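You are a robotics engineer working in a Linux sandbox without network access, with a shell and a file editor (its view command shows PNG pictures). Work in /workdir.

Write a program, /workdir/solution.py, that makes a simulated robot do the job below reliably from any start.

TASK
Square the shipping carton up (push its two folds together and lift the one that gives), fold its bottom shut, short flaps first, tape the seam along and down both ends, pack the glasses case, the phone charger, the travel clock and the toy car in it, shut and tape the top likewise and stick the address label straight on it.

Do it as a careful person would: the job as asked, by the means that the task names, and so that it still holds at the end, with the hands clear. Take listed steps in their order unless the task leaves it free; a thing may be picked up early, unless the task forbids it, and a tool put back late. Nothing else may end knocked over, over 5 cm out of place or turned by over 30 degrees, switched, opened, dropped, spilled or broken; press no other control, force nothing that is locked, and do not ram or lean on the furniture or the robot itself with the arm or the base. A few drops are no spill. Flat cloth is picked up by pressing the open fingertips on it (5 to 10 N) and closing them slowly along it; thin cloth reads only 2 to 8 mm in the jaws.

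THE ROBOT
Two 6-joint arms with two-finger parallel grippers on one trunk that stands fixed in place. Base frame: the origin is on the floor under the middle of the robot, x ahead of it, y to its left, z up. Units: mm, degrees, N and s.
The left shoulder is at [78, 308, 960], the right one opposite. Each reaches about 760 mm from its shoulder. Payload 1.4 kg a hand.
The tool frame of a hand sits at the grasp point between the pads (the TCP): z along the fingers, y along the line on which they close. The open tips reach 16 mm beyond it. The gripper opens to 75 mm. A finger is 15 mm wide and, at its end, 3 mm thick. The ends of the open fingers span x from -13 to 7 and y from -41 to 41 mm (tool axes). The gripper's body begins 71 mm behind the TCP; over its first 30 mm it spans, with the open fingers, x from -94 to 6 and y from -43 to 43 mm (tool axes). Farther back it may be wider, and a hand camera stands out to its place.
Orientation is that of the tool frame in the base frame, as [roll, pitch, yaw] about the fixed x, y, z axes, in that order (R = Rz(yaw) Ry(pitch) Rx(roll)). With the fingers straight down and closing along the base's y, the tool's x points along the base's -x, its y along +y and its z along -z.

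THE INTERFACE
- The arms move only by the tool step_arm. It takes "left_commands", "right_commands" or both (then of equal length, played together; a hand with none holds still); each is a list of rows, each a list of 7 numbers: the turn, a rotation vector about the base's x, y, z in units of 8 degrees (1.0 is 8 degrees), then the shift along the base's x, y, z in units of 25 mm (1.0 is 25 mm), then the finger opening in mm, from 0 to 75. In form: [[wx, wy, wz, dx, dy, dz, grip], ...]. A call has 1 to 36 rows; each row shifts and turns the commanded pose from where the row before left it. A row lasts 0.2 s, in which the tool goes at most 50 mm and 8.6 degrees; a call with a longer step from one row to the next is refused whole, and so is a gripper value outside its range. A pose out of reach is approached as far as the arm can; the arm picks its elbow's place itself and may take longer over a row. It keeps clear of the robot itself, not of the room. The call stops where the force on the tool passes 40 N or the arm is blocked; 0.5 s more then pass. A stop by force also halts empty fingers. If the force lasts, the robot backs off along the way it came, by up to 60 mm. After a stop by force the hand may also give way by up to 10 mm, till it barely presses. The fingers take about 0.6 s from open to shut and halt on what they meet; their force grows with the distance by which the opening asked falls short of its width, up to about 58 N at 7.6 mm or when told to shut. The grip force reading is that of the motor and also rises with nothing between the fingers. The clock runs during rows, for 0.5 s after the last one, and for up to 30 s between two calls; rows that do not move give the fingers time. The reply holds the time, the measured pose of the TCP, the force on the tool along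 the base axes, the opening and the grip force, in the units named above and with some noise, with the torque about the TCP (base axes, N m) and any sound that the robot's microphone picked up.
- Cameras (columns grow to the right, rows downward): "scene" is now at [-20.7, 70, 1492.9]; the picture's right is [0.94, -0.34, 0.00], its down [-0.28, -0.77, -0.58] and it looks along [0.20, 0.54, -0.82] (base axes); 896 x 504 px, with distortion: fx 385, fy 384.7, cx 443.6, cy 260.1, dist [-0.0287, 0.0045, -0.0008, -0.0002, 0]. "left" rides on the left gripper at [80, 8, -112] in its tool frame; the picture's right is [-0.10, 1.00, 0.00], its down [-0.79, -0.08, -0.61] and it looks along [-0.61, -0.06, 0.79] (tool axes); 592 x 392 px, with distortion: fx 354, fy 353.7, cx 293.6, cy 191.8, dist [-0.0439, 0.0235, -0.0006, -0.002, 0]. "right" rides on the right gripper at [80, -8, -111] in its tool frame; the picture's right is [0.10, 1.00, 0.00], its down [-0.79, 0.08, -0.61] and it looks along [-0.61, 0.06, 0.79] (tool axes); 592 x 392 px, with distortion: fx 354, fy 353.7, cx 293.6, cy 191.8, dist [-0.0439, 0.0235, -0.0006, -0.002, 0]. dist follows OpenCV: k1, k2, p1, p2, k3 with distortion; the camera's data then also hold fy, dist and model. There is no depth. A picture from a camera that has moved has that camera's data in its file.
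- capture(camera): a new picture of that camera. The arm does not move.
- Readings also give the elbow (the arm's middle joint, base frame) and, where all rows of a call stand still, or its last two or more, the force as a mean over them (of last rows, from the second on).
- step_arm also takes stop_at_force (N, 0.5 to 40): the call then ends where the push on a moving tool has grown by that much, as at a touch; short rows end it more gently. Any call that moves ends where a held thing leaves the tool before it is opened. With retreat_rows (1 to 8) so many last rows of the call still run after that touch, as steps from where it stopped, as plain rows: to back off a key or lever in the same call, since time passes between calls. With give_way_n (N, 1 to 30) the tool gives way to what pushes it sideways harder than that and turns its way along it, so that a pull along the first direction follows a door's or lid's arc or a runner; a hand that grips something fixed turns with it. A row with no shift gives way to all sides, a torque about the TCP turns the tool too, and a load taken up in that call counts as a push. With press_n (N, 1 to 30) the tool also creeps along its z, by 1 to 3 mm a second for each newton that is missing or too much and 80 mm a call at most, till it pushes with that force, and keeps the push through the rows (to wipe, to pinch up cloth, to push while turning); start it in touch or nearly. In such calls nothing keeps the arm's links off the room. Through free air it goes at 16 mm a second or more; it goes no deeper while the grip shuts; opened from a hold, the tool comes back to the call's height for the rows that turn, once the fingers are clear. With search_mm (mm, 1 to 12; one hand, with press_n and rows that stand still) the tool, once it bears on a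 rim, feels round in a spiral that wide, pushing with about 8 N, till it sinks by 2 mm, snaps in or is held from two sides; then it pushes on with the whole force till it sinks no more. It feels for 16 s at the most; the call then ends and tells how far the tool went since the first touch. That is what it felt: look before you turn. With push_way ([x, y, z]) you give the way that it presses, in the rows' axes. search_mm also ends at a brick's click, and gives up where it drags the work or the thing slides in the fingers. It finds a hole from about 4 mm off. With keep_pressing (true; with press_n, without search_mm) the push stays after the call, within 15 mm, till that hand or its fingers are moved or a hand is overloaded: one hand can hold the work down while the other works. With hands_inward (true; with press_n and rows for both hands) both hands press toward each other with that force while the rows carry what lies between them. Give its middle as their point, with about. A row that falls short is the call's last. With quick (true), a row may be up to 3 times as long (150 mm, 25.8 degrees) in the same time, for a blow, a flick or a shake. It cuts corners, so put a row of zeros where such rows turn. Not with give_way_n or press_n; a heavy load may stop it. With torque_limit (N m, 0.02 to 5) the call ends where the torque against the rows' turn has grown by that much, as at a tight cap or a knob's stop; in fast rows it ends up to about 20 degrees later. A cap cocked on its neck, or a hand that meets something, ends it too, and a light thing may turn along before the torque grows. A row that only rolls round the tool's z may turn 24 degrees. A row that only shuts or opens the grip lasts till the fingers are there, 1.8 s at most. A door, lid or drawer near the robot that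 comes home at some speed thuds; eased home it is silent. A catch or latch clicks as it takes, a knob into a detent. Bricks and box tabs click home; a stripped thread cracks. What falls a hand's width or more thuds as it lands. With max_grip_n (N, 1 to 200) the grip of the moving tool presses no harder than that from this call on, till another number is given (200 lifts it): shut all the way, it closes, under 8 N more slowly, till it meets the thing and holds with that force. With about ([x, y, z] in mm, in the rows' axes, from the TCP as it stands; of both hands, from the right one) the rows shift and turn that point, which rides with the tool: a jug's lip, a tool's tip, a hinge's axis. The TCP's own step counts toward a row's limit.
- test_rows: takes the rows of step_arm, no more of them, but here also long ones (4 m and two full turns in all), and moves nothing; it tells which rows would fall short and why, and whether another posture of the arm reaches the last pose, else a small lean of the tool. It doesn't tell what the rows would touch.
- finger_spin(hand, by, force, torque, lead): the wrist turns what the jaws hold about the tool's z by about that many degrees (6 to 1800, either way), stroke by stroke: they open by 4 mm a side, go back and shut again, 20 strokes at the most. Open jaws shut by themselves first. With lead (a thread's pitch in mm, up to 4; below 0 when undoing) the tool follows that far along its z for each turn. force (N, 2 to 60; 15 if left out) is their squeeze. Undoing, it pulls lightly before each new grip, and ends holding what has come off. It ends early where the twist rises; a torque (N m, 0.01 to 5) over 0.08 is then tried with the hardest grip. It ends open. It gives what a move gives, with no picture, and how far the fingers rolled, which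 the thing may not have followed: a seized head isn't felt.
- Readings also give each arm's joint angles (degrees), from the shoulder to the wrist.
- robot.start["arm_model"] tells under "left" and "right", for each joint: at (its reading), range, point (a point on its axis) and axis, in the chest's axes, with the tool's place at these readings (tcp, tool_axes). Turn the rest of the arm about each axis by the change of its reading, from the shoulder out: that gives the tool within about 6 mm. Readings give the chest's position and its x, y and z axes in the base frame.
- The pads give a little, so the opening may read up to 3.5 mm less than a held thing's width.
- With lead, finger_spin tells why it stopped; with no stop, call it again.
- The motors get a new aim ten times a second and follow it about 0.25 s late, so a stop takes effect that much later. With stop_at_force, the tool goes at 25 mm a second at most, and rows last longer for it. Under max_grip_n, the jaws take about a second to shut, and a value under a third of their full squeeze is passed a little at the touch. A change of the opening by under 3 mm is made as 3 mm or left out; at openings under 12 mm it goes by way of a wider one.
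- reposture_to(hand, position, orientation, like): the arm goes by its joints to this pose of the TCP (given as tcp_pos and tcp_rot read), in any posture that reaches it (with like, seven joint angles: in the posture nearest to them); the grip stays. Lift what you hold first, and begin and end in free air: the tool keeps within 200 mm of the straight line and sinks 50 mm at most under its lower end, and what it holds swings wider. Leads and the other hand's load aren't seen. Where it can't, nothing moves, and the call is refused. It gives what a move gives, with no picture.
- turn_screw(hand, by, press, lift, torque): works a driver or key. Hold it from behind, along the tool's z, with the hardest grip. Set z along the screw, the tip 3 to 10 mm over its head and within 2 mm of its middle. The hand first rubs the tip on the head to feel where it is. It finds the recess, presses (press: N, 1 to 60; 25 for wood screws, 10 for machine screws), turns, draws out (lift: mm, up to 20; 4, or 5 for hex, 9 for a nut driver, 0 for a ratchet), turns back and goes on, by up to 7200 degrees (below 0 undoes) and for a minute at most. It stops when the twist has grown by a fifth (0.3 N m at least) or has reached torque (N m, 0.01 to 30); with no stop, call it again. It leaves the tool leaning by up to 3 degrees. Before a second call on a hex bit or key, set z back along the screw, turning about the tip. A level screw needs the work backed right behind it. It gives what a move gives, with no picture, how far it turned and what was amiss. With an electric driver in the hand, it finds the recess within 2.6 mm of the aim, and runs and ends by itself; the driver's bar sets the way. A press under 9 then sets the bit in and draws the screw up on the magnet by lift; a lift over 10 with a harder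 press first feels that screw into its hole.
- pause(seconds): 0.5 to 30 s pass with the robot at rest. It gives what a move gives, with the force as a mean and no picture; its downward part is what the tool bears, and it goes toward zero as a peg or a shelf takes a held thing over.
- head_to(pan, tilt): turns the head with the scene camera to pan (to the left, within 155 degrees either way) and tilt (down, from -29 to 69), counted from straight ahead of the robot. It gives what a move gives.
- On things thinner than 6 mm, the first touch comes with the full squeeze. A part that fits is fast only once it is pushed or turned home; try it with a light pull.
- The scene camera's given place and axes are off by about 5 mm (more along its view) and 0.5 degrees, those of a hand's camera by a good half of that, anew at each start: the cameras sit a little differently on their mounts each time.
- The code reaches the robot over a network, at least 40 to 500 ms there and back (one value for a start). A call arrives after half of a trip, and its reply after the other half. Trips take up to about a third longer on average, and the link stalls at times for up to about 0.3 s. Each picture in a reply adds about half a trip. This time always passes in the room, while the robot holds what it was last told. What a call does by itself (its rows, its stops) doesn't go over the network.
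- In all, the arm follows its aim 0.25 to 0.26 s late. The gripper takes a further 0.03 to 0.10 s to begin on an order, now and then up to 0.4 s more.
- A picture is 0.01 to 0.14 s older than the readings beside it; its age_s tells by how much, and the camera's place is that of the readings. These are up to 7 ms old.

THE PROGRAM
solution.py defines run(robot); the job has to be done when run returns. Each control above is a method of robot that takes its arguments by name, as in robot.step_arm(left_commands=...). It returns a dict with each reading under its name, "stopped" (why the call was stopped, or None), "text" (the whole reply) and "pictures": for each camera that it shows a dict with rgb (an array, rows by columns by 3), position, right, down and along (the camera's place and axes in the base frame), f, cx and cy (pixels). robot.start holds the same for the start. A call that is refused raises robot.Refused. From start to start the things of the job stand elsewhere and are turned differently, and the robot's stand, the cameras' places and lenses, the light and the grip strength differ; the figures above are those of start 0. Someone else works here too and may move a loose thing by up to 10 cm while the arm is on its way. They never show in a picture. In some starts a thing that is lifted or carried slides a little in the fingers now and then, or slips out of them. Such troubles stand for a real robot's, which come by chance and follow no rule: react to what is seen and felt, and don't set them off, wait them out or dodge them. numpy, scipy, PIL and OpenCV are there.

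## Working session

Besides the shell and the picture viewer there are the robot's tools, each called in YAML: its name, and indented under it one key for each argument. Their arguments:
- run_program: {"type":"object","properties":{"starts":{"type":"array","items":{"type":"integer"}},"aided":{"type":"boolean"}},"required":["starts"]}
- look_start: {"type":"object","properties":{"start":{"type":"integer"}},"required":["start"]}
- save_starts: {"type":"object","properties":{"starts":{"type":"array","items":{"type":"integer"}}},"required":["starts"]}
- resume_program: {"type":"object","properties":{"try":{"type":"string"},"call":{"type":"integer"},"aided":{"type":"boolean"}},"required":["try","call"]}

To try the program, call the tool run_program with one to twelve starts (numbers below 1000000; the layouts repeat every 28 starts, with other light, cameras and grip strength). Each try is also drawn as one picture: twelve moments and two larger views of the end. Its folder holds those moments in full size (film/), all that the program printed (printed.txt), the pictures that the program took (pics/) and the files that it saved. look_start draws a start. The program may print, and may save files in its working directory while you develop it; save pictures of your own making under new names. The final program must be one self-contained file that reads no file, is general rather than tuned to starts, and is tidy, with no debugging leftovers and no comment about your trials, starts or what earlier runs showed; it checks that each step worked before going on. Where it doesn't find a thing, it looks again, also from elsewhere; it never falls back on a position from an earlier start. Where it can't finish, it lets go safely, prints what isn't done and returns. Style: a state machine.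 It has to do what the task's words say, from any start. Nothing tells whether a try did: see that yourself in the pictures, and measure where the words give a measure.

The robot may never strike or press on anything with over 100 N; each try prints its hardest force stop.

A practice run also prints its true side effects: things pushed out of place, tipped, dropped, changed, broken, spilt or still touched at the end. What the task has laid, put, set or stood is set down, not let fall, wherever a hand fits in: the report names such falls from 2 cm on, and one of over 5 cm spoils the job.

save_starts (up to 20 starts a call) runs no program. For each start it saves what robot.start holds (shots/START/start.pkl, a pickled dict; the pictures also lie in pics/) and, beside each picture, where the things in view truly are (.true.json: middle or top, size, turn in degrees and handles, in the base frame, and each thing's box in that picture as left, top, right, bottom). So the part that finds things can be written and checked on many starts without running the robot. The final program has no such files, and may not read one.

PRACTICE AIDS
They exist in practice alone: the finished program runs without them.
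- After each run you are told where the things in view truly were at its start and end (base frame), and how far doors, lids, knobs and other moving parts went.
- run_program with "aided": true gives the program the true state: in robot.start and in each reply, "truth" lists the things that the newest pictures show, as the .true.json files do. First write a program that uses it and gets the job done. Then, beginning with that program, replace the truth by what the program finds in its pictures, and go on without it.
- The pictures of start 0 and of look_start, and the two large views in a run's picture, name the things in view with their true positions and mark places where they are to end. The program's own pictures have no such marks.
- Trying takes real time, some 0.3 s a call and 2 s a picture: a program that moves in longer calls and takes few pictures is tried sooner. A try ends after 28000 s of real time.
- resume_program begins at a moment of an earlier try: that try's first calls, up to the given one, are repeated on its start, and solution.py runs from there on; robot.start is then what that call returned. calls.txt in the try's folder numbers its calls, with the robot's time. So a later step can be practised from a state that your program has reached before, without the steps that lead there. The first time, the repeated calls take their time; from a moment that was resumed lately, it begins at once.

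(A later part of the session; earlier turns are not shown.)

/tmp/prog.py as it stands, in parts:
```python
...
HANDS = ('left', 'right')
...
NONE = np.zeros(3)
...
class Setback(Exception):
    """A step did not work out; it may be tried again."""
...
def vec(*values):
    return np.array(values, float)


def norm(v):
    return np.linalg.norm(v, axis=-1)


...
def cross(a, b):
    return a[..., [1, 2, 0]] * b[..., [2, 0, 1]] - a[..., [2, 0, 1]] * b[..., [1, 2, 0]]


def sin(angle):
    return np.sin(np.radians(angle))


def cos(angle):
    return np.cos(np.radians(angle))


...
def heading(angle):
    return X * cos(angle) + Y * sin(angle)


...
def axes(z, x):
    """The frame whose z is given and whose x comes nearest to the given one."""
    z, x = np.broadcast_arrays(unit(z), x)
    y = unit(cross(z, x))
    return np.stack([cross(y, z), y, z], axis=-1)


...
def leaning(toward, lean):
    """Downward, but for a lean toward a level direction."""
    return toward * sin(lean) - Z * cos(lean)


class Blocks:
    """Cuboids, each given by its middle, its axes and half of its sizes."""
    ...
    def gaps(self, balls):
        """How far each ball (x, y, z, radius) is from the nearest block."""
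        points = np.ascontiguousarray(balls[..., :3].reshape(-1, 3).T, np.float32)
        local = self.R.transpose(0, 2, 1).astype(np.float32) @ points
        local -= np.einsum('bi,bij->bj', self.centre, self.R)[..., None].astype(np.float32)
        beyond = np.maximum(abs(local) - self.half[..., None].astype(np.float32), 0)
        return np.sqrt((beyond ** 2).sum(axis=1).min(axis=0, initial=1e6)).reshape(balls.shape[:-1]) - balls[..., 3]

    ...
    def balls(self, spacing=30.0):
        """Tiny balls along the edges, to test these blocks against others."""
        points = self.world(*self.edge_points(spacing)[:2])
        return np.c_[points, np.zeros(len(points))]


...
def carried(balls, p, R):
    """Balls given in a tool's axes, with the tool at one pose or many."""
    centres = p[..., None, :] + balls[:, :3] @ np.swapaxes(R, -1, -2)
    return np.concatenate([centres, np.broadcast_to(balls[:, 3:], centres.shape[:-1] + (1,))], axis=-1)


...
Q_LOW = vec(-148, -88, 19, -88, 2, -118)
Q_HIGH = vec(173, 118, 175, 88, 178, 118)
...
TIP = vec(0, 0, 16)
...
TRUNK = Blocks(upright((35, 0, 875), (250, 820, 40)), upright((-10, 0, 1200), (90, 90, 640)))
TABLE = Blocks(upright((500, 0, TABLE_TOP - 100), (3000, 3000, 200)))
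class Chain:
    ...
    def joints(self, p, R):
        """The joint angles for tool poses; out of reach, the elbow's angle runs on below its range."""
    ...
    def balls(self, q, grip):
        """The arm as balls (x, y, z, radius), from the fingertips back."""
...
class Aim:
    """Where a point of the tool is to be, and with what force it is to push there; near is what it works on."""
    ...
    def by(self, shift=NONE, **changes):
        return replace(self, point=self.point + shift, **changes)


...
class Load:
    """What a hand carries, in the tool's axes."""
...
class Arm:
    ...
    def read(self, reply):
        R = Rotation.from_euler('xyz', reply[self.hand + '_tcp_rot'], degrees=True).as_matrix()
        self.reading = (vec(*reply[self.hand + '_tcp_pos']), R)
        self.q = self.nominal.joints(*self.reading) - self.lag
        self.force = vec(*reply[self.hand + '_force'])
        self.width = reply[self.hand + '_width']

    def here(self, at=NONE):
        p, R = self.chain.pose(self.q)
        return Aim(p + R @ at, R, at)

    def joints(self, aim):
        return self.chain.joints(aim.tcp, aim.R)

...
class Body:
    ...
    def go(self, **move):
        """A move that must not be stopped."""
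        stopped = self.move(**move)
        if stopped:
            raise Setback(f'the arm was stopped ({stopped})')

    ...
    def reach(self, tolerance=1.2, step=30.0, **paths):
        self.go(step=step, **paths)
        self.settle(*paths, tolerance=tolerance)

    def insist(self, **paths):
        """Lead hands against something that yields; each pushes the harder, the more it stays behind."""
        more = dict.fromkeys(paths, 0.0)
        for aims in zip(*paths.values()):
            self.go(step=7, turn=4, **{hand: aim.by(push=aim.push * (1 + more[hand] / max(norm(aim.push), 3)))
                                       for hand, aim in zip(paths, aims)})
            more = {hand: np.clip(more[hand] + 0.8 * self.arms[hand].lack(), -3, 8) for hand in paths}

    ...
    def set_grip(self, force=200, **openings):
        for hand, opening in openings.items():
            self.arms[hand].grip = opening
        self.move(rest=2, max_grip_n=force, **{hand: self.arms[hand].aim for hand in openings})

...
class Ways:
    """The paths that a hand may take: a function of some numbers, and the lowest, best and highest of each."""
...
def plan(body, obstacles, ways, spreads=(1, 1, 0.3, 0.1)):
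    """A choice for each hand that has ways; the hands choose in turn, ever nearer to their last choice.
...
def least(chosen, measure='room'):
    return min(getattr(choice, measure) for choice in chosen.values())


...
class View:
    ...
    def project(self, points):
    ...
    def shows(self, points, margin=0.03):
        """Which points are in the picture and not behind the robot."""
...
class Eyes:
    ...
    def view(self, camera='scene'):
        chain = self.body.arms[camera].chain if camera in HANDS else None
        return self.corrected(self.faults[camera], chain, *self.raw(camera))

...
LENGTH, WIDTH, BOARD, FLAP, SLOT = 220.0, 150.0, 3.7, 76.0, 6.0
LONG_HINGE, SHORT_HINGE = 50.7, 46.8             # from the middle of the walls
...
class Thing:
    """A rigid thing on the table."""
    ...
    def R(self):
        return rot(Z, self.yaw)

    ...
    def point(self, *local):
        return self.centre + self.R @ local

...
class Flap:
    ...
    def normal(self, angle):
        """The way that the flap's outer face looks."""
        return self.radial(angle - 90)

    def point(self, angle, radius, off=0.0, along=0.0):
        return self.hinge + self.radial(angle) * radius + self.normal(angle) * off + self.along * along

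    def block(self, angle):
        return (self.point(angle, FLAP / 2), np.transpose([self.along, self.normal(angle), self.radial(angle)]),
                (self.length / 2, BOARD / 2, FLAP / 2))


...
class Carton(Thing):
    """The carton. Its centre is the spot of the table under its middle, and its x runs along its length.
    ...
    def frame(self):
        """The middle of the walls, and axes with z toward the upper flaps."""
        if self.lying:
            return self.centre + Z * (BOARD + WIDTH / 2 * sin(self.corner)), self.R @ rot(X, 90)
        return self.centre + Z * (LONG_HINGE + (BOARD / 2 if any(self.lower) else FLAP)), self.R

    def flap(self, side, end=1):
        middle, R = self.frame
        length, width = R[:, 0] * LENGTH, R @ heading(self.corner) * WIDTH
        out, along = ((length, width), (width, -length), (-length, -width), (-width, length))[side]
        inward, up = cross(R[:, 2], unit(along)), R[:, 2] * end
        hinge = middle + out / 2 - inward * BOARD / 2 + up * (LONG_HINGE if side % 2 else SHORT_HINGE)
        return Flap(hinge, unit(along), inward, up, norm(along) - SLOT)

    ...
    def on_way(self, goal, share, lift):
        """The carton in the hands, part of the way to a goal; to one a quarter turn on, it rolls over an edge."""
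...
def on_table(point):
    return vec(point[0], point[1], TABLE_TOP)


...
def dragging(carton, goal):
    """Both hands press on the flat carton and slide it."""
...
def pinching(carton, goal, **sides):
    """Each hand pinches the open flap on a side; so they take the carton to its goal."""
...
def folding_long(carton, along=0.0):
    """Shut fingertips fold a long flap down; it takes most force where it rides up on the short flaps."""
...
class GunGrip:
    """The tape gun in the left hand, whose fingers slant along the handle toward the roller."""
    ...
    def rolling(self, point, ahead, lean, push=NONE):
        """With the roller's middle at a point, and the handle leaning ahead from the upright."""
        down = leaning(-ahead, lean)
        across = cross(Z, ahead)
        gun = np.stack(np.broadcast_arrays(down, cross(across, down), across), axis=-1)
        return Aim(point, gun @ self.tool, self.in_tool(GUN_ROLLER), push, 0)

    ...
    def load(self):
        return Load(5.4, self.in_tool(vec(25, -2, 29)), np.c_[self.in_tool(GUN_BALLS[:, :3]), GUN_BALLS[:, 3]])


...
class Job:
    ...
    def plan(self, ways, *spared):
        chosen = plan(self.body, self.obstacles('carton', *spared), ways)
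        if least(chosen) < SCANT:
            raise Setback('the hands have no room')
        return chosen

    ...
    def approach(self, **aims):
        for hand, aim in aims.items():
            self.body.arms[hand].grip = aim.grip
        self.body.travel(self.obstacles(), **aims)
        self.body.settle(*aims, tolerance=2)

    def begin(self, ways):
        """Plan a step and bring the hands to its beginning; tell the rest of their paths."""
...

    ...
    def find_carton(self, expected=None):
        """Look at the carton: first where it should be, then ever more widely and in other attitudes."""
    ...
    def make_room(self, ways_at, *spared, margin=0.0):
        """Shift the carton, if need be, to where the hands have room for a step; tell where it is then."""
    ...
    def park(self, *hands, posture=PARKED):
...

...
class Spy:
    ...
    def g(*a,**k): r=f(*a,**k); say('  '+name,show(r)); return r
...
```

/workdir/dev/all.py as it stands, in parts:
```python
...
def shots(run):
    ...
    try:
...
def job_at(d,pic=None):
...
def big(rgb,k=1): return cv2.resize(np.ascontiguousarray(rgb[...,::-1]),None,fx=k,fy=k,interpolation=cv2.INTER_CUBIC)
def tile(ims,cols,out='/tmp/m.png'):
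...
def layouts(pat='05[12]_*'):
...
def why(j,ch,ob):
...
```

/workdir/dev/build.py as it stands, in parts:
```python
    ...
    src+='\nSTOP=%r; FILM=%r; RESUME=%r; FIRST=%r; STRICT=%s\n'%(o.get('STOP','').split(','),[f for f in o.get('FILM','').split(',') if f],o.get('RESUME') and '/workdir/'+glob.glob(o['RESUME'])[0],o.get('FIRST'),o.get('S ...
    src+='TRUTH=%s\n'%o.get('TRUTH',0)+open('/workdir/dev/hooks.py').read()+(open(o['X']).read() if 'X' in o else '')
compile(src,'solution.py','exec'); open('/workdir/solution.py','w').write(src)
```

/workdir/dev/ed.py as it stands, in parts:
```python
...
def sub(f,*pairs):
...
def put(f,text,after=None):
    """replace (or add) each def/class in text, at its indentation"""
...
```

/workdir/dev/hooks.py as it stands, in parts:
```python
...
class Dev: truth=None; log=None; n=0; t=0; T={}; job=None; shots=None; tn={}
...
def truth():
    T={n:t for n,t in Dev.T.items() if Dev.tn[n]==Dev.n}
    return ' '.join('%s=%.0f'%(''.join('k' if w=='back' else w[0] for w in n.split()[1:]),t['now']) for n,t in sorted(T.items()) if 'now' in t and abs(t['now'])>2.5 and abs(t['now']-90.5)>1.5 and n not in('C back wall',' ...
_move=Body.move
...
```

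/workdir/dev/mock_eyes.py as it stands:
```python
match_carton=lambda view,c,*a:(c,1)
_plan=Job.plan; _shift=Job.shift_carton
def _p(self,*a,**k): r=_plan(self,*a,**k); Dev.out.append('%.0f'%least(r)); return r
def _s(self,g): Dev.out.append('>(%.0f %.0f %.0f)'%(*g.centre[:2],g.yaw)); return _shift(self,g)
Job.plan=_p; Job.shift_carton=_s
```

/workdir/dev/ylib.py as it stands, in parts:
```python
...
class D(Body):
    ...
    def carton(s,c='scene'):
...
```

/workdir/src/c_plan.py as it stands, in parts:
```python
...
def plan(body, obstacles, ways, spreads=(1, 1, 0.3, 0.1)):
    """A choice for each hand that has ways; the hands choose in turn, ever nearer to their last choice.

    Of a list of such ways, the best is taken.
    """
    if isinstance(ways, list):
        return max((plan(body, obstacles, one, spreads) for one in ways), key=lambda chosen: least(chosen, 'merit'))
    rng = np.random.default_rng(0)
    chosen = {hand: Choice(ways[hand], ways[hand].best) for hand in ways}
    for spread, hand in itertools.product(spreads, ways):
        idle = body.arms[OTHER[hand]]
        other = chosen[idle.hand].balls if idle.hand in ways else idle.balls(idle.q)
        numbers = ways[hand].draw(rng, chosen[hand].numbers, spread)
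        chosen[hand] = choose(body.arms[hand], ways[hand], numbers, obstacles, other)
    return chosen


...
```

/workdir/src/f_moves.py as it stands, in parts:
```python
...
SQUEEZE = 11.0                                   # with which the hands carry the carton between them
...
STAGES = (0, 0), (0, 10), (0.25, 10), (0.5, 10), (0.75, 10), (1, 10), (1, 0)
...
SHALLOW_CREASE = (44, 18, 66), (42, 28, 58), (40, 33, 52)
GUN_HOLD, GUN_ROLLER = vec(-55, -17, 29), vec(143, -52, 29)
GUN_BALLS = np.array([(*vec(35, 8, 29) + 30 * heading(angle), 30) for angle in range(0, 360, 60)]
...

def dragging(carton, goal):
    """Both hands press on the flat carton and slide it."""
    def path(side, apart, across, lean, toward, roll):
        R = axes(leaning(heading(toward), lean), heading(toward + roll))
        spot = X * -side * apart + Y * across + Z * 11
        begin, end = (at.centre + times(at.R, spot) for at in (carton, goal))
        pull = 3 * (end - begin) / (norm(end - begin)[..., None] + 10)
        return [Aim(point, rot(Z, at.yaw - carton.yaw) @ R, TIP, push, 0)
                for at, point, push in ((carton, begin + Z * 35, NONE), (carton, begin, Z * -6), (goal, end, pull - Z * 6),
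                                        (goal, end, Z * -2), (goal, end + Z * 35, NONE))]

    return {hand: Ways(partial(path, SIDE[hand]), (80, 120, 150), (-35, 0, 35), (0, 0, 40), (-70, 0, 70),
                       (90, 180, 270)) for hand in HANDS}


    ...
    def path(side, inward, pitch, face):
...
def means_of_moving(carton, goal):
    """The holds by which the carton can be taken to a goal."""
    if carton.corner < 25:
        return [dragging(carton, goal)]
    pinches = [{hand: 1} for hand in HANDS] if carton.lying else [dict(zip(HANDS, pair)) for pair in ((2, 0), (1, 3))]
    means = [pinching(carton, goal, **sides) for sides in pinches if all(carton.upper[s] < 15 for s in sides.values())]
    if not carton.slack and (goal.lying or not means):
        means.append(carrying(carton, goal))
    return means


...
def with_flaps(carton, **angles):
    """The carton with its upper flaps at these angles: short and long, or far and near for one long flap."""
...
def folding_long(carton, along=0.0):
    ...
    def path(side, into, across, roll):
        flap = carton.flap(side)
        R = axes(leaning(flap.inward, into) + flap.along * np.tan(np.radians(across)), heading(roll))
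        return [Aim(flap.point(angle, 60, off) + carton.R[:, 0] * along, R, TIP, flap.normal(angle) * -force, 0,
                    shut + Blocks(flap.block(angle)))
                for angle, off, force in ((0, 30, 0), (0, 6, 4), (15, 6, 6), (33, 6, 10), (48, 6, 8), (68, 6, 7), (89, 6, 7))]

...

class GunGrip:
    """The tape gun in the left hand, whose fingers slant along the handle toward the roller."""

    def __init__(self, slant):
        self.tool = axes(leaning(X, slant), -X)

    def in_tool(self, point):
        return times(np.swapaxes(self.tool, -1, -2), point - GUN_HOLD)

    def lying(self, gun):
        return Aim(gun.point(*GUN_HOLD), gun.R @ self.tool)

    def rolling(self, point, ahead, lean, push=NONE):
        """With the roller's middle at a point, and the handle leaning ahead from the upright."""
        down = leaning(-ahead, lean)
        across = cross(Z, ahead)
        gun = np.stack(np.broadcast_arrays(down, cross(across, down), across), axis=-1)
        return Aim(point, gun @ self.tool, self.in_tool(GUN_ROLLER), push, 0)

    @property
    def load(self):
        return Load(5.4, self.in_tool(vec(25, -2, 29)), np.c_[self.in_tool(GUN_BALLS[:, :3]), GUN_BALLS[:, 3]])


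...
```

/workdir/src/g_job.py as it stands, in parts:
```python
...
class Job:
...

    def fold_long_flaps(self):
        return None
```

```bash
cd /workdir && cat > /tmp/a.py <<'EOF'
exec(open('/workdir/dev/all.py').read())
ims=[]
for run in ('051_start27','052_start5'):
  for e in shots('/workdir/runs/'+run)[-3:]:
    if e[1]!='left': continue
    j=job_at(e[3],e[2]); v=j.eyes.view('left'); t=[t for t in e[4] if t['name']=='red tape gun'][0]; g=Thing('gun',on_table(t['centre']),t['yaw']); k=2
    U,V=np.meshgrid(np.arange(-160,165,1/k),np.arange(90,-90,-1/k)); P=g.centre+np.stack([U,V,0*U+(45 if not ims else 29)],-1)@g.R.T; px=v.project(P).astype(np.float32)
    im=cv2.remap(big(e[2]['rgb']),px,None,cv2.INTER_CUBIC); im=(255*(im/255.)**.6).astype(np.uint8)
    for u in range(-150,160,50):
        for w in (-50,0,50): cv2.circle(im,((u+160)*k,(90-w)*k),2,(0,255,0),-1)
    ims.append(im)
tile(ims,2)
EOF
python3 /tmp/a.py
```

```text
(no output)
```

View /tmp/m.png

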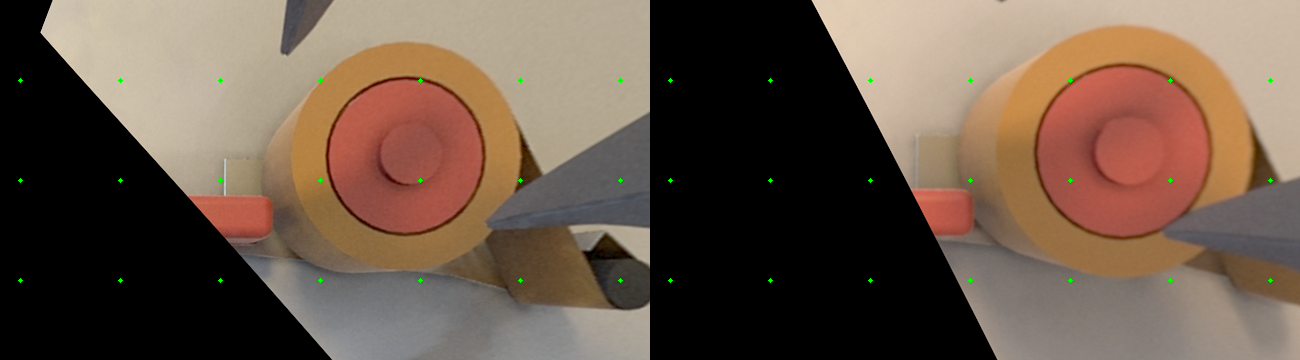

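```bash
cd /workdir && cat > /tmp/a.py <<'EOF'
exec(open('/workdir/dev/all.py').read())
c=[]
for run in sorted(glob.glob('/workdir/runs/05[123]*')):
  S=shots(run); t=[t for e in S for t in e[4] if t['name']=='red tape gun']
  if not t: continue
  g=Thing('gun',on_table(t[0]['centre']),t[0]['yaw']); fin=S[-1][3]
  for e in S:
    if e[1]=='scene': continue
    j=job_at(e[3],e[2]); j.eyes.faults=fin['eyes']['faults']; j.body.arms[e[1]].chain=fin['arms'][e[1]].chain; v=j.eyes.view(e[1])
    P=np.array([g.point(*p) for p in ((40,-50,2),(90,-50,2),(150,-60,2),(150,-30,50))]); d=(v.p-P[1])@g.R
    if v.shows(P).all(): c.append((norm(d)+d[1]+abs(d[0]),run[-9:],d,g,v,e[2]['rgb']))
c.sort(key=lambda e:e[0]); ims=[]
for s,run,d,g,v,rgb in c[:4]:
    print(run,d); k=2
    U,V=np.meshgrid(np.arange(-80,180,1/k),np.arange(70,-80,-1/k)); P=g.centre+np.stack([U,V,0*U+3],-1)@g.R.T; px=v.project(P).astype(np.float32)
    im=cv2.remap(big(rgb),px,None,cv2.INTER_CUBIC); im=(255*(im/255.)**.6).astype(np.uint8)
    for u in range(-50,160,50):
        for w in (-50,0,50): cv2.circle(im,((u+80)*k,(70-w)*k),2,(0,255,0),-1)
    ims.append(im)
tile(ims,2)
EOF
python3 /tmp/a.py
```

```text
2_start11 [ -16.8 -516.5  278.7]
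3_start27 [  32.  -443.8  240.7]
3_start27 [  35.3 -515.8  251.8]
1_start27 [  32.7 -442.6  241.1]
```

View /tmp/m.png

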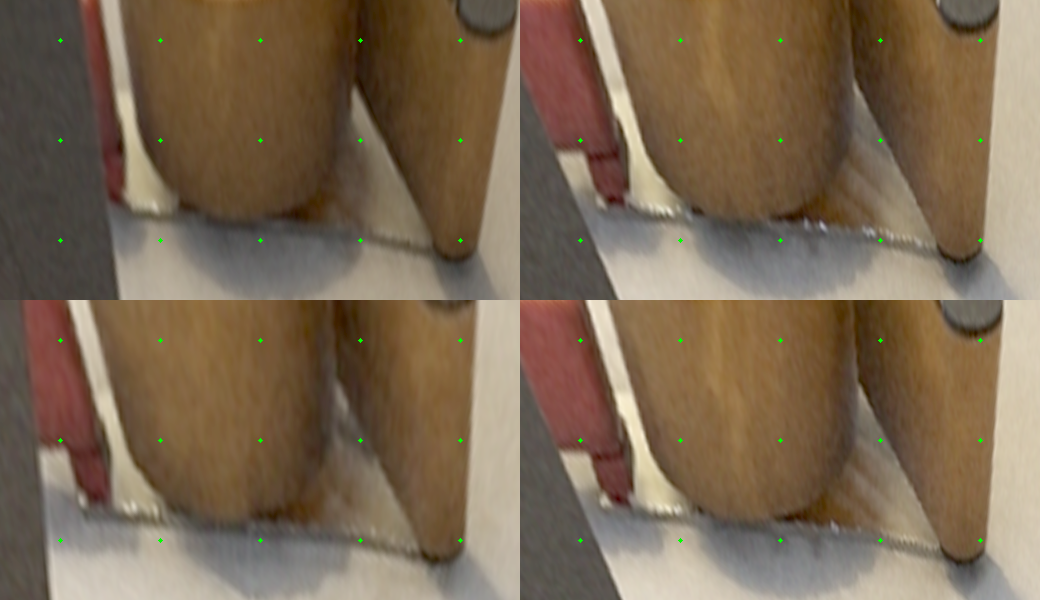

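```bash
cd /workdir; cat > /tmp/a.py <<'EOF'
exec(open('/workdir/dev/all.py').read())
n,j=next(layouts()); arm=j.body.left; rng=np.random.default_rng(0)
def room(P,top,b1,d,sl):
    x,y,yaw=P.T[...,None]; g=GunGrip(sl); ah=-heading(yaw); C=X*x+Y*y+Z*top; R=[]
    for al,up,b in ((140,-d,b1),(126,0,b1+8),(100,12,42),(-126,12,55),(-126,-d,55),(-140,-d,33)):
        q=arm.joints(g.rolling(C-ah*al+Z*up,ah,b+0*x)); B=arm.balls(q,22,g.load)
        R.append(np.c_[(q-Q_LOW)*(3,3,.9,3,3,3),(Q_HIGH-q)*3,(TRUNK+TABLE).gaps(B).min(1)])
    return np.stack(R,1)
for top in (919,845):
  for b1,d in ((20,45),(27,32),(35,45)):
    out=[]
    for sl in (35,45,55):
        best=vec(450,50,-40)
        for sp in (1,.3,.1,.03):
            P=np.vstack([best,best+rng.uniform(-1,1,(1500,3))*(150,300,60)*sp]); r=room(P,top,b1,d,sl); k=r.min((1,2)).argmax(); best=P[k]
        out.append('t%d %s %.0f %s'%(sl,best.round(),r[k].min(),[divmod(int(i),13) for i in np.argsort(r[k],axis=None)[:3]]))
    print(top,b1,d,*out,sep=' | ')
EOF
python3 /tmp/a.py
```

```text
919 | 20 | 45 | t35 [420. 165. -43.] 42 [(3, 9), (0, 2), (4, 1)] | t45 [449. 259. -26.] 35 [(4, 1), (0, 2), (3, 9)] | t55 [366.  50. -57.] 28 [(0, 2), (4, 1), (3, 9)]
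919 | 27 | 32 | t35 [432. 178. -40.] 53 [(0, 2), (3, 9), (4, 1)] | t45 [324.   1. -68.] 47 [(0, 2), (4, 1), (3, 9)] | t55 [442. 169. -36.] 42 [(0, 2), (3, 9), (4, 1)]
919 | 35 | 45 | t35 [459. 153. -37.] 56 [(4, 8), (3, 10), (4, 10)] | t45 [459. 174. -34.] 60 [(0, 2), (4, 8), (3, 9)] | t55 [405.  59. -49.] 59 [(0, 2), (3, 9), (4, 1)]
845 | 20 | 45 | t35 [490. 348.  -9.] 23 [(4, 8), (0, 2), (4, 12)] | t45 [489. 347.  -7.] 22 [(4, 12), (0, 2), (4, 8)] | t55 [464. 428.   7.] 25 [(4, 12), (0, 2), (4, 8)]
845 | 27 | 32 | t35 [490. 390.  -2.] 38 [(0, 2), (4, 12), (4, 8)] | t45 [465. 457.  10.] 40 [(0, 2), (4, 12), (4, 8)] | t55 [476. 413.   6.] 41 [(0, 2), (4, 12), (4, 8)]
845 | 35 | 45 | t35 [510. 125. -33.] 41 [(0, 2), (4, 12), (4, 8)] | t45 [527. 318.  -6.] 47 [(0, 12), (4, 12), (5, 12)] | t55 [510. 359.   7.] 47 [(0, 12), (4, 12), (5, 12)]
```

```bash
cd /workdir && cat > /tmp/e.py <<'EOF'
import sys,re; sys.path.insert(0,'/workdir/dev')
from ed import *
s=open('/workdir/src/f_moves.py').read()
a=s.index('GUN_HOLD, GUN_ROLLER'); b=s.index('\n\ndef dragging'); s=s[:a]+s[b:]
s=s[:s.index('class GunGrip')]+'''# The tape gun in the left hand, whose fingers slant along the handle toward the roller.
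GUN_HOLD, GUN_AXES = vec(-55, -17, 29), axes(leaning(X, 42), -X)
GUN_BALLS = np.array([(*vec(35, 8, 29) + 30 * heading(angle), 30) for angle in range(0, 360, 60)]
                     + [(x, y, z, 13) for x, y in ((143, -52), (125, -30), (105, -5)) for z in (13, 45)]
                     + [(x, -17, 29, 17) for x in range(-140, -20, 25)]
                     + [(x, -34 - x / 10, 3, 5) for x in range(-30, 120, 36)], float)
GUN = Load(5.4, (vec(25, -2, 29) - GUN_HOLD) @ GUN_AXES, carried(GUN_BALLS, -GUN_HOLD @ GUN_AXES, GUN_AXES.T))
ROLLER = (vec(143, -52, 29) - GUN_HOLD) @ GUN_AXES
# The roller's way: along the seam and above it, the handle's lean ahead, and the push ahead and down.
FAR_END = ((150, 30, 30, 0, 0), (142, -45, 17, 0, 0), (127, -45, 17, 1, 0), (126, -45, 17, 5, 0), (126, -25, 22, 5, 0),
           (126, -5, 28, 4, 0), (123, 8, 33, 1.5, 1), (108, 12, 37, 1, 5), (75, 12, 42, 2, 10))
SEAM = (75, 12, 42, 0, 11), (0, 12, 48, 2, 8), (-70, 12, 54, 2, 7)
NEAR_END = ((-108, 12, 56, 1, 4), (-124, 7, 56, -1, 1), (-127, -8, 56, -3, 0), (-126, -48, 56, -5, 0),
            (-126, -48, 45, -7, 0), (-130, -48, 32, -7, 0), (-150, -45, 38, 0, 0), (-150, 25, 42, 0, 0))


def on_seam(carton, along, up):
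    return carton.frame[0] + carton.R[:, 0] * along + Z * (LONG_HINGE + BOARD / 2 + up)


def rolling(carton, along, up, lean, forward, down):
    """The gun with its roller at a place by the seam, on its way toward the robot."""
    ahead, across = -carton.R[:, 0], -carton.R[:, 1]
    return Aim(on_seam(carton, along, up), axes(across, leaning(-ahead, lean)) @ GUN_AXES, ROLLER,
               ahead * forward - Z * down, 0)


def holding_shut(carton, along, lean, toward, roll):
    """Open fingertips bring both long flaps down, one on either side of the seam."""
    R = axes(leaning(heading(carton.yaw + toward), lean), heading(carton.yaw + toward + roll))
    return [Aim(on_seam(carton, along, up), R, TIP, Z * -force, grip, with_flaps(carton, long=angle).blocks)
            for up, grip, force, angle in ((66, 75, 0, 50), (30, 72, 6, 60), (15, 60, 12, 75), (3, 50, 17, 90))]


def taping(carton):
    """The roller goes up the far end, along the seam and down the near end.

    The other hand first holds the flaps shut ahead of it, and later steadies the carton behind it.
    """
    shut = with_flaps(carton, short=90, long=90)

    def gun(way):
        return Ways(lambda tilt: [rolling(shut, along, up, lean + tilt, *push) for along, up, lean, *push in way],
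                    (-2, 0, 2), load=GUN)

    def ahead(*stance):
        aims = holding_shut(shut, *stance)
        return aims + aims[-1:] * (len(FAR_END) - 1) + [aims[-1].by(Z * 30, push=NONE)]

    def behind(along, lean, toward, face):
        way = heading(carton.yaw + toward)
        R = axes(leaning(way, lean), way * np.sign(face))
        aims = [Aim(on_seam(carton, along, up), R, TIP, Z * -force, 75, shut.blocks) for up, force in ((25, 0), (0, 12))]
        return aims + aims[-1:] * (len(NEAR_END) - 1) + aims[:1]

    return ({'left': gun(FAR_END[:1] * 3 + FAR_END + SEAM[:1]),
             'right': Ways(ahead, (-95, -70, -20), (0, 45, 75), (-30, 10, 50), (150, 180, 210))},
            {'left': gun(SEAM[-1:] * 2 + NEAR_END), 'right': Ways(behind, (20, 60, 90), (-20, 0, 45), (-25, 0, 25), (-1, -1, 1))})
'''
open('/workdir/src/f_moves.py','w').write(s)
EOF
python3 /tmp/e.py; cat > /tmp/a.py <<'EOF'
exec(open('/workdir/dev/all.py').read())
n,j=next(layouts()); ob=TRUNK; shut=(90,)*4
for lo in ((0,)*4,shut):
  for x,y,yaw in ((420,165,-43),(450,165,-33),(450,165,-20),(410,60,-50),(430,60,-35),(450,60,-45),(390,-30,-58),(410,-30,-45)):
    c=Carton('carton',vec(x,y,740),yaw,False,90,shut,lo); print(x,y,yaw,*[why(j,plan(j.body,ob,w),ob) for w in taping(c)],sep='\t')
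EOF
python3 /tmp/a.py
```

```text
420	165	-43	l[2] 5:arm37@4 | r[-43  74  44 197] 4:near6@3 5:arm31@4 23:lo2@0	l[-1] -18:arm40@1 12:lo1@5 | r[82 36 25  1] -19:lo2@0 -18:arm30@1 7:hi3@0
450	165	-33	l[1] -42:arm36@4 -19:hi3@4 -13:lo2@4 | r[-65  74  44 159] -42:arm30@4 -2:near11@3	l[-1] -16:arm50@1 -11:hi3@9 | r[70 37 23  0] -19:lo2@0 -16:arm22@1
450	165	-20	l[1] -53:hi3@6 -50:lo2@4 -17:arm36@4 | r[-58  73  50 155] -17:arm30@4 -2:near11@3	l[-1] -79:hi3@9 -15:arm40@0 | r[72 38 14  0] -20:lo2@0 -15:arm22@0
410	60	-50	l[2] -54:arm25@11 -16:lo2@4 -12:hi3@4 | r[-89  24  44 178] -54:arm34@11 -32:lo2@0 -26:hi3@0	l[0]  | r[ 41 -19 -24  -1] 
430	60	-35	l[2] -64:lo2@4 -42:hi3@6 -12:arm36@4 | r[-58  73  50 155] -12:arm30@4 -2:near11@3	l[-1] -52:hi3@9 9:ob30@4 12:arm50@0 | r[81 35 25 -1] 12:arm27@0 23:lo2@0
450	60	-45	l[2] -43:lo2@4 -33:arm35@0 -10:hi3@6 | r[-58  73  50 155] -33:arm30@0 -2:near11@3	l[0] 9:arm50@1 | r[86 23 20  0] 9:arm22@1 15:lo2@0 20:hi3@0
390	-30	-58	l[2] -51:lo2@4 -21:arm35@0 -9:hi3@6 | r[-36  74  46 167] -21:arm31@0 5:near7@3	l[0]  | r[ 53 -10  -7  -1] 
410	-30	-45	l[2] -95:lo2@4 -34:hi3@6 4:arm22@12 | r[-48  75  45 160] -2:near11@3 4:arm24@12	l[0] -21:hi3@9 -6:ob30@4 | r[79 14 24  0] 
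420	165	-43	l[-2] 13:arm38@4 | r[-65  75  42 190] 12:near4@3 13:arm32@4 21:ob26@3	l[-2] -34:lo1@5 -12:arm40@1 2:ob38@5 | r[75 28 25  0] -14:lo2@0 -12:arm30@1 17:hi3@0
450	165	-33	l[2] 15:arm19@12 | r[-77  74  46 178] 15:arm22@12 21:near7@3	l[1] -8:arm40@1 -0:ob22@5 22:hi2@5 | r[88 33 23  0] -9:lo5@0 -8:arm30@1 15:near15@1
450	165	-20	l[1] -31:hi3@6 -23:lo2@4 -0:arm36@4 | r[-72  74  44 155] -1:near11@3 -0:arm30@4	l[-1] -27:hi3@9 2:arm40@1 5:ob22@5 | r[53 45 24 -1] 2:arm26@1 4:lo2@0
410	60	-50	l[-1] 6:arm26@12 12:lo2@4 | r[-85  71  50 154] 3:near11@3 6:arm33@12 9:ob26@3	l[-1] 6:ob22@5 12:hi2@5 | r[ 51 -12 -12  -1] 
430	60	-35	l[2] -38:lo2@4 -21:hi3@6 -5:arm35@0 | r[-61  74  49 158] -5:arm30@0 -2:near11@3 23:ob32@3	l[0] -1:hi3@9 4:ob22@5 21:arm50@1 | r[90 26 25 -1] 21:arm27@1 23:lo2@0
450	60	-45	l[2] -16:lo2@4 0:arm36@4 14:hi3@4 | r[-66  75  43 154] -2:near11@3 0:arm31@4	l[-2] 8:ob22@5 19:arm49@0 19:hi2@5 | r[89 15 18  0] 19:arm15@0 20:lo5@0
390	-30	-58	l[1] -27:lo2@4 -24:arm36@4 11:hi3@6 | r[-76  74  49 167] -24:arm31@4 5:near7@3 6:ob26@3	l[-1] 6:ob22@5 21:hi2@5 | r[61 -4  0 -1] 
410	-30	-45	l[2] -70:lo2@4 -14:hi3@6 1:arm26@12 | r[-61  72  48 156] 1:arm31@12 1:near11@3 18:ob26@3	l[-2] -2:ob30@4 | r[61 -4  0 -1] 
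```

```bash
cd /workdir; cat > /tmp/e.py <<'EOF'
import sys,re; sys.path.insert(0,'/workdir/dev')
from ed import *
s=open('/workdir/src/f_moves.py').read()
a=s.index("# The roller's way"); b=s.index('\n\ndef on_seam')
s=s[:a]+'''# The roller's way: along the seam and above it, the handle's lean ahead, and the push ahead and down.
# On the end wall the gun is tilted back till its blade cuts.
STROKE = ((-70, 12, 54, 2, 8), (-106, 12, 56, 1, 5), (-123, 8, 56, -1, 1), (-127, -8, 56, -3, 0), (-126, -50, 56, -5, 0),
          (-126, -50, 45, -7, 0), (-130, -50, 32, -7, 0), (-145, -46, 38, 0, 0), (-145, 20, 42, 0, 0))
'''+s[b:]
s=s[:s.index('def holding_shut')]+'''def taping(carton, begin=-15):
    """The right hand holds the flaps shut and the carton still; the gun lays tape from a place to the near end and down it."""
    shut = with_flaps(carton, short=90, long=90)

    def gun(lean):
        return [rolling(shut, *stage) for stage in [(-100, 110, lean, 0, 0)] * 4 + [
            (begin, 40, lean, 0, 0), (begin, 18, lean, 0, 0), (begin, 12, lean, 0, 8), *STROKE, STROKE[-1]]]

    def holder(along, lean, aside, face):
        R = axes(leaning(carton.R[:, 0], lean) + carton.R[:, 1] * sin(aside), carton.R[:, 0])
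        R = axes(R[..., 2], cross(carton.R[:, 1] * -np.sign(face), R[..., 2]))
        aims = [Aim(on_seam(shut, along, up), R, TIP, Z * -force, grip, with_flaps(shut, long=angle).blocks)
                for up, grip, force, angle in ((66, 75, 0, 50), (30, 72, 6, 60), (15, 60, 12, 75), (2, 50, 17, 90))]
        return aims + aims[-1:] * (3 + len(STROKE)) + [aims[-1].by(Z * 25, push=NONE)]

    return {'left': Ways(gun, (42, 50, 58), load=GUN),
            'right': Ways(holder, (50, 75, 92), (-50, 0, 50), (-14, 0, 14), (-1, 0.01, 1))}
'''
open('/workdir/src/f_moves.py','w').write(s)
put('moves','''
def carrying(carton, goal, left, from_above):
    """The jaws stand astride two edges, and the outer pads hold the stiff carton by two opposite walls."""
    def path(side, inward, pitch, face):
        def hold(share, lift, off=0.0):
            held = carton.on_way(goal, share, lift)
            wall, ends = held.flap(side), held.flap(left)
            away, down, half = cross(Z, ends.inward) if False else -ends.along, -ends.up, (ends.length + SLOT) / 2 + BOARD
            if from_above:
                away, down, half = down, -away, LONG_HINGE
            ahead = (away * cos(pitch) + down * sin(pitch)) * (-1 if carton.lying else 1)
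            R = axes(ahead * cos(inward) + wall.inward * sin(inward), cross(ahead, wall.inward) * np.sign(face))
            depth = np.clip(75 * sin(inward) * cos(pitch) - 14, 20, 42)
            middle = (wall.hinge + held.flap(side, -1).hinge) / 2
            point = middle - wall.inward * (BOARD / 2 + off) + away * (depth - half) * (-1 if carton.lying else 1)
            return Aim(point, R, TIP + Y * 37.5 * np.sign(face), wall.inward * (0 if off else SQUEEZE), 75, held.blocks)

        return [hold(0, 0, 30), hold(0, 0, 3), *(hold(*stage) for stage in STAGES), hold(1, 0, 3), hold(1, 0, 25)]

    return {hand: Ways(partial(path, side), (28, 45, 65), (-45, 0, 45), (-1, 0.01, 1))
            for hand, side in zip(HANDS, (left, (left + 2) % 4))}
''')
sub('moves',"cross(Z, ends.inward) if False else ","","means.append(carrying(carton, goal))","means.append(carrying(carton, goal, 2, False))")
EOF
python3 /tmp/e.py; cat > /tmp/a.py <<'EOF'
exec(open('/workdir/dev/all.py').read())
n,j=next(layouts()); ob=TRUNK; shut=(90,)*4
for lo in ((0,)*4,shut):
  print('yaw',list(range(-80,-10,10)))
  for x,y in itertools.product((420,480,540),(-100,20,140)):
    C=lambda yaw:Carton('carton',vec(x,y,740),yaw,False,90,shut,lo)
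    ch=[plan(j.body,ob,taping(C(yaw)),(1,1,.3)) for yaw in range(-80,-10,10)]; r=[least(c) for c in ch]
    print(x,y,np.round(r).astype(int),why(j,ch[np.argmax(r)],ob),sep='\t')
for lo in ((0,)*4,shut):
  for x,y in itertools.product((420,480,540),(0,140)):
    out=[]
    for left,top in itertools.product((2,1),(0,1)):
      ok=[]
      for ax in range(-170,0,10):
        c=Carton('carton',vec(x,y,740),ax+90*(left==1),False,90,shut,lo)
        if least(plan(j.body,ob,carrying(c,c,left,top),(1,.3)))>8: ok.append(ax)
      out.append(ok and (ok[0],ok[-1]))
    print(x,y,*out)
EOF
python3 /tmp/a.py
```

```text
yaw [-80, -70, -60, -50, -40, -30, -20]
420	-100	[  -9   25   25   14  -76 -166 -198]	l[50]  | r[ 78 -29  10   0] 
420	20	[ -64  -17   25   13  -53 -118 -160]	l[50]  | r[ 78 -29  12   0] 
420	140	[-147 -112  -68  -27  -42  -90 -133]	l[50] -27:lo1@11 6:ob37@11 | r[ 63 -45  14   0] -23:lo2@0 -8:hi3@0 12:near9@3
480	-100	[ -24   18    5  -15  -15 -127 -178]	l[50] 18:lo5@14 | r[ 76 -21  14  -1] 
480	20	[ -67  -30  -19  -15  -15  -57 -133]	l[48] -15:arm50@4 | r[85 28 13  0] -15:arm28@4 -14:lo2@0 10:hi3@0
480	140	[-125  -92  -53  -72  -47  -44  -82]	l[58] -43:arm40@4 11:hi3@15 | r[82 34 12  0] -44:lo2@0 -43:arm22@4
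540	-100	[ -36  -15  -15  -15  -17  -70 -154]	l[47] -12:arm44@6 1:lo5@13 | r[85 31 13  0] -15:hi3@0 -12:arm27@6 -6:lo2@0
540	20	[-71 -38 -41 -32 -30 -24 -90]	l[58] -24:arm40@4 18:hi3@15 | r[61 42 14  0] -24:arm26@4 -17:lo2@0
540	140	[-114  -84  -76  -96  -72  -49  -49]	l[57] -39:arm40@6 3:hi3@0 | r[80 42 14  0] -40:lo2@0 -39:arm15@6
yaw [-80, -70, -60, -50, -40, -30, -20]
420	-100	[  -9   10    6    1  -24 -104 -180]	l[50] 10:hi2@11 | r[ 81 -23   6   0] 
420	20	[ -64  -25  -21    1   -3  -66 -108]	l[50] 1:ob22@11 22:hi2@11 | r[ 80 -32  10   0] 
420	140	[-147 -112  -68 -113  -15  -40  -82]	l[52] -13:arm50@4 1:ob22@11 12:hi3@9 | r[85 31 13  0] -15:lo2@0 -13:arm28@4 17:hi3@0
480	-100	[ -24   18   25   17  -10  -62 -160]	l[50]  | r[ 76 -21  14  -1] 
480	20	[-67 -30 -11   6 -10 -14 -79]	l[58] 6:arm49@4 6:hi2@11 | r[ 66 -21  13   0] 6:arm15@4 7:lo2@0 10:hi3@0
480	140	[-125  -92  -53  -47  -35  -36  -30]	l[49] -30:hi3@0 -23:arm50@7 3:ob22@11 | r[63 39 14 -1] -23:lo2@0 -23:arm27@7
540	-100	[ -36    1    3  -15  -15  -15 -137]	l[55] 10:arm49@4 | r[ 89 -11  13   1] 10:arm15@4 12:lo2@0 20:hi3@0
540	20	[-71 -38 -22 -17 -21 -17 -37]	l[48] -17:arm40@4 23:hi2@11 | r[76 35 14  0] -17:arm26@4 -14:lo2@0
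540	140	[-114  -84  -58  -81  -55  -38  -41]	l[56] -35:arm41@4 | r[80 42 14  0] -37:lo2@0 -35:arm22@4
420 0 (-100, -80) (-160, -30) (-100, -80) (-160, -20)
420 140 (-110, -70) (-150, -40) (-110, -10) (-150, -40)
480 0 (-150, -30) (-130, -50) (-160, -20) (-140, -40)
480 140 (-140, -20) (-140, -50) (-140, -20) (-140, -50)
540 0 (-150, -30) (-120, -60) (-150, -30) (-130, -50)
540 140 (-130, -30) (-130, -60) (-140, -20) (-130, -60)
420 0 (-110, -70) (-160, -20) (-110, -70) (-160, -20)
420 140 (-110, -70) (-150, -40) (-100, -10) (-160, -30)
480 0 (-150, -30) (-140, -40) (-160, -20) (-150, -30)
480 140 (-140, -30) (-140, -50) (-150, -20) (-150, -40)
540 0 (-140, -40) (-130, -50) (-150, -30) (-130, -50)
540 140 (-140, -30) (-130, -60) (-140, -30) (-140, -60)
```

```bash
cd /workdir && cat > /tmp/e.py <<'EOF'
import sys,re; sys.path.insert(0,'/workdir/dev')
from ed import *
put('moves','''
def taping(carton, begin=15):
    """The right hand holds the near flap down; the roller shuts the far one and lays tape to the near end and down it."""
    shut = with_flaps(carton, short=90, long=90)
    far, near = shut.flap(1), shut.flap(3)

    def gun(lean):
        landing = [rolling(shut, begin, up, lean, 0, down).by(far.point(angle, FLAP) - far.point(90, FLAP))
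                   for angle, up, down in ((45, 35, 0), (45, 15, 0), (60, 12, 4), (75, 12, 6), (90, 12, 11))]
        return landing[:1] * 4 + landing + [rolling(shut, *stage) for stage in STROKE + STROKE[-1:]]

    def holder(along, lean, toward, roll):
        R = axes(leaning(heading(carton.yaw + toward), lean), heading(roll))
        aims = [Aim(near.point(angle, 45, off, along), R, TIP, near.normal(angle) * -force, 0,
                    shut.blocks + Blocks(near.block(angle), far.block(45)))
                for angle, off, force in ((45, 25, 0), (48, 5, 1), (62, 5, 3), (76, 5, 6), (90, 3, 14), (90, 25, 0))]
        return aims[:-1] + aims[-2:-1] * (4 + len(STROKE)) + aims[-1:]

    return {'left': Ways(gun, (40, 48, 58), load=GUN),
            'right': Ways(holder, (0, 60, 92), (0, 10, 55), (30, 90, 200), (90, 200, 330))}


def carrying(carton, goal, left, from_above):
    """The jaws stand astride two edges, and the outer pads hold the stiff carton by two opposite walls."""
    def path(side, inward, pitch, face):
        def hold(share, lift, off=0.0):
            held = carton.on_way(goal, share, lift)
            wall, away = held.flap(side), -held.flap(left).along
            away, down, half = (-wall.up, -away, LONG_HINGE) if from_above else (away, -wall.up, wall.length / 2 + SLOT)
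            ahead = away * cos(pitch) + down * sin(pitch)
            R = axes(ahead * cos(inward) + wall.inward * sin(inward), cross(ahead, wall.inward) * np.sign(face))
            depth = np.clip(75 * sin(inward) * cos(pitch) - 14, 20, 42)
            middle = (wall.hinge + held.flap(side, -1).hinge) / 2
            return Aim(middle - wall.inward * (BOARD / 2 + off) + away * (depth - half), R, TIP + Y * 37.5 * np.sign(face),
                       wall.inward * (0 if off else SQUEEZE), 75, held.blocks)

        return [hold(0, 0, 30), hold(0, 0, 3), *(hold(*stage) for stage in STAGES), hold(1, 0, 3), hold(1, 0, 25)]

    return {hand: Ways(partial(path, side), (28, 45, 65), (-45, 0, 45), (-1, 0.01, 1))
            for hand, side in zip(HANDS, (left, (left + 2) % 4))}


def means_of_moving(carton, goal):
    """The holds by which the carton can be taken to a goal."""
    if carton.lying:
        return ([pinching(carton, goal, **{hand: 1}) for hand in HANDS] if carton.slack or not goal.lying
                else [dragging(carton, goal)])
    if goal.lying:
        return [carrying(carton, goal, 2, False)]
    lefts = [side for side in range(4) if carton.flap(side).inward[1] < -0.25]
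    if max(carton.upper[1::2]) < 15:
        return [pinching(carton, goal, left=left, right=(left + 2) % 4) for left in range(4)
                if max(carton.upper[left % 2::2]) < 15 and carton.flap(left).inward[1] < 0.3]
    return [carrying(carton, goal, left, from_above) for left in lefts for from_above in (False, True)]
''')
EOF
python3 /tmp/e.py; cat > /tmp/a.py <<'EOF'
exec(open('/workdir/dev/all.py').read())
n,j=next(layouts()); ob=TRUNK; shut=(90,)*4
for lo in ((0,)*4,shut):
  print('yaw',list(range(-80,-10,10)))
  for x,y in itertools.product((420,480,540),(-100,20,140)):
    C=lambda yaw:Carton('carton',vec(x,y,740),yaw,False,90,shut,lo)
    ch=[plan(j.body,ob,taping(C(yaw)),(1,1,.3)) for yaw in range(-80,-10,10)]; r=[least(c) for c in ch]
    print(x,y,np.round(r).astype(int),why(j,ch[np.argmax(r)],ob),sep='\t')
EOF
python3 /tmp/a.py
```

```text
yaw [-80, -70, -60, -50, -40, -30, -20]
420	-100	[  -9   25   25   14  -50 -116 -188]	l[48]  | r[ 80  19  94 154] 
420	20	[ -64  -17   25   25  -32  -77 -111]	l[48]  | r[ 66  27 126 177] 
420	140	[-147 -112  -68  -27  -42  -76  -94]	l[48] -27:lo1@13 6:ob37@13 | r[ 82  26  97 182] 
480	-100	[ -24   18   25   25   -2  -89 -171]	l[48]  | r[ 66  27 126 177] 
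480	20	[-67 -30  20  25  25 -34 -90]	l[51]  | r[ 76  22  80 157] 
480	140	[-125  -92  -53    0   25   11  -52]	l[48]  | r[ 83  37  81 193] 
540	-100	[ -36    1   25   25   25  -59 -149]	l[48]  | r[ 82  26  97 182] 
540	20	[-71 -38   2  25  25  18 -62]	l[48]  | r[ 80  34  78 162] 
540	140	[-114  -84  -51   -9   25   25    4]	l[48]  | r[ 77  49  85 159] 
yaw [-80, -70, -60, -50, -40, -30, -20]
420	-100	[  -9   10    6    1  -14  -62 -136]	l[48] 10:hi2@13 | r[ 80  19  94 154] 
420	20	[-64 -25 -21   1  -2 -27 -62]	l[48] 1:ob22@13 22:hi2@13 25:arm50@7 | r[ 74  22 107 199] 25:arm18@7
420	140	[-147 -112  -68 -113    1  -24  -42]	l[48] 1:ob22@13 12:hi3@11 | r[ 76  22  80 157] 
480	-100	[ -24   18   25   25   13  -35 -126]	l[48]  | r[ 66  27 126 177] 
480	20	[-67 -30 -11   6  13   5 -40]	l[48] 13:ob22@13 | r[ 82  20  96 184] 
480	140	[-125  -92  -53  -26  -15    5   -1]	l[48] 5:ob22@13 | r[ 80  34  80 180] 
540	-100	[ -36    1   25   25   25   -2 -128]	l[48]  | r[ 66  27 126 177] 
540	20	[-71 -38   2  23  25  25 -12]	l[48]  | r[ 75  27  81 154] 
540	140	[-114  -84  -51   -9   -7   23   18]	l[48]  | r[ 73  47  76 205] 
```

```bash
cd /workdir && cat > /tmp/e.py <<'EOF'
import sys,re; sys.path.insert(0,'/workdir/dev')
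from ed import *
put('moves','''
def fetching(gun):
    """The left hand comes down on the handle of the lying gun."""
    def path(ahead, rise):
        grasp = Aim(gun.point(*GUN_HOLD), gun.R @ GUN_AXES, grip=60)
        return [grasp.by(gun.R[:, 0] * ahead + Z * rise), grasp]

    return {'left': Ways(path, (-20, 0, 60), (45, 60, 70))}
''','on_seam')
sub('plan',"""    Of a list of such ways, the best is taken.
""","""    Of a list of such ways the best is taken, of a tuple the worst.
""","""    if isinstance(ways, list):
        return max((plan(body, obstacles, one, spreads) for one in ways), key=lambda chosen: least(chosen, 'merit'))
""","""    if not isinstance(ways, dict):
        plans = [plan(body, obstacles, one, spreads) for one in ways]
        return (max if isinstance(ways, list) else min)(plans, key=lambda chosen: least(chosen, 'merit'))
""")
put('job','''
    def fold_long_flaps(self):
        carton = self.make_room(lambda spot: (folding_long(spot), taping(spot)))
        self.body.insist(**self.begin(folding_long(carton)))
        self.find_carton(with_flaps(carton, long=46))
        return self.take_gun

    def take_gun(self):
        body, gun = self.body, self.things['gun']
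        above, grasp = self.plan(fetching(gun), 'gun')['left'].aims
        self.approach(left=above)
        body.reach(left=grasp, step=12)
        body.set_grip(left=0)
        if not 15 < body.left.width < 30:
            raise Setback('the hand has missed the tape gun')
        self.rest = self.things.pop('gun')
        body.left.load = GUN
        body.go(left=above.by(grip=0), step=8)
        return self.tape

    def tape(self):
        body = self.body
        paths = self.begin(taping(self.things['carton']))
        body.go(right=paths['right'][:4], step=6)
        body.reach(left=paths['left'][4], step=8)
        body.go(left=paths['left'][5:], right=paths['right'][5:], step=6, turn=3)
        return self.return_gun

    def return_gun(self):
        body = self.body
        self.park('right')
        above, grasp = self.plan(fetching(self.rest))['left'].aims
        self.approach(left=above.by(grip=0))
        body.go(left=grasp.by(grip=0), step=6)
        body.left.load = Load()
        self.things['gun'] = self.rest
        body.go(left=[grasp.by(grip=0)] * 3 + [grasp, above], step=10)
        self.find_carton(with_flaps(self.things['carton'], short=90, long=90))
''')
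sub('moves',"""((0, 30, 0), (0, 6, 4), (15, 6, 6), (33, 6, 10), (48, 6, 8), (68, 6, 7), (89, 6, 7))]""",
"""((0, 28, 0), (0, 5, 2), (12, 5, 5), (24, 5, 6), (34, 5, 7), (44, 5, 7), (56, 5, 7),
                                          (72, 5, 7), (90, 4, 8), (68, 8, 0), (45, 22, 0))]""")
sub('/workdir/dev/hooks.py',"if 'C' in T else '')","if 'C' in T else '')+''.join(' %s=%s'%(n,{k:v for k,v in t.items() if k not in('name','box','handles')}) for n,t in T.items() if 'tape' in n and 'gun' not in n)+gun_error(T)\ndef gun_error(T):\n    a=Dev.job.body.left; t=T.get('red tape gun')\n    if not t or a.load.weight!=5.4: return ''\n    h=a.here(-GUN_HOLD@GUN_AXES); return ' G%s'%((t['centre']-h.point-(h.R@GUN_AXES.T)[:,2]*29)).round()")
EOF
python3 /tmp/e.py; python3 dev/build.py STOP=take_gun && python3 dev/mock.py 27,2,8
```

```text
27 |su >(501 -56 -87) 25 17 |to 16 |fsf 22 |flf >(453 41 -49) SETBACK the hands have no room sim 137 cpu 75
2 |su 17 |to 25 |fsf >(440 190 -78) 25 22 |flf >(464 196 -33) 17 >(464 196 -33) 19 sim 193 cpu 121
8 |su 17 |to 21 |fsf 22 |flf >(474 148 -32) SETBACK the hands have no room sim 128 cpu 68
```

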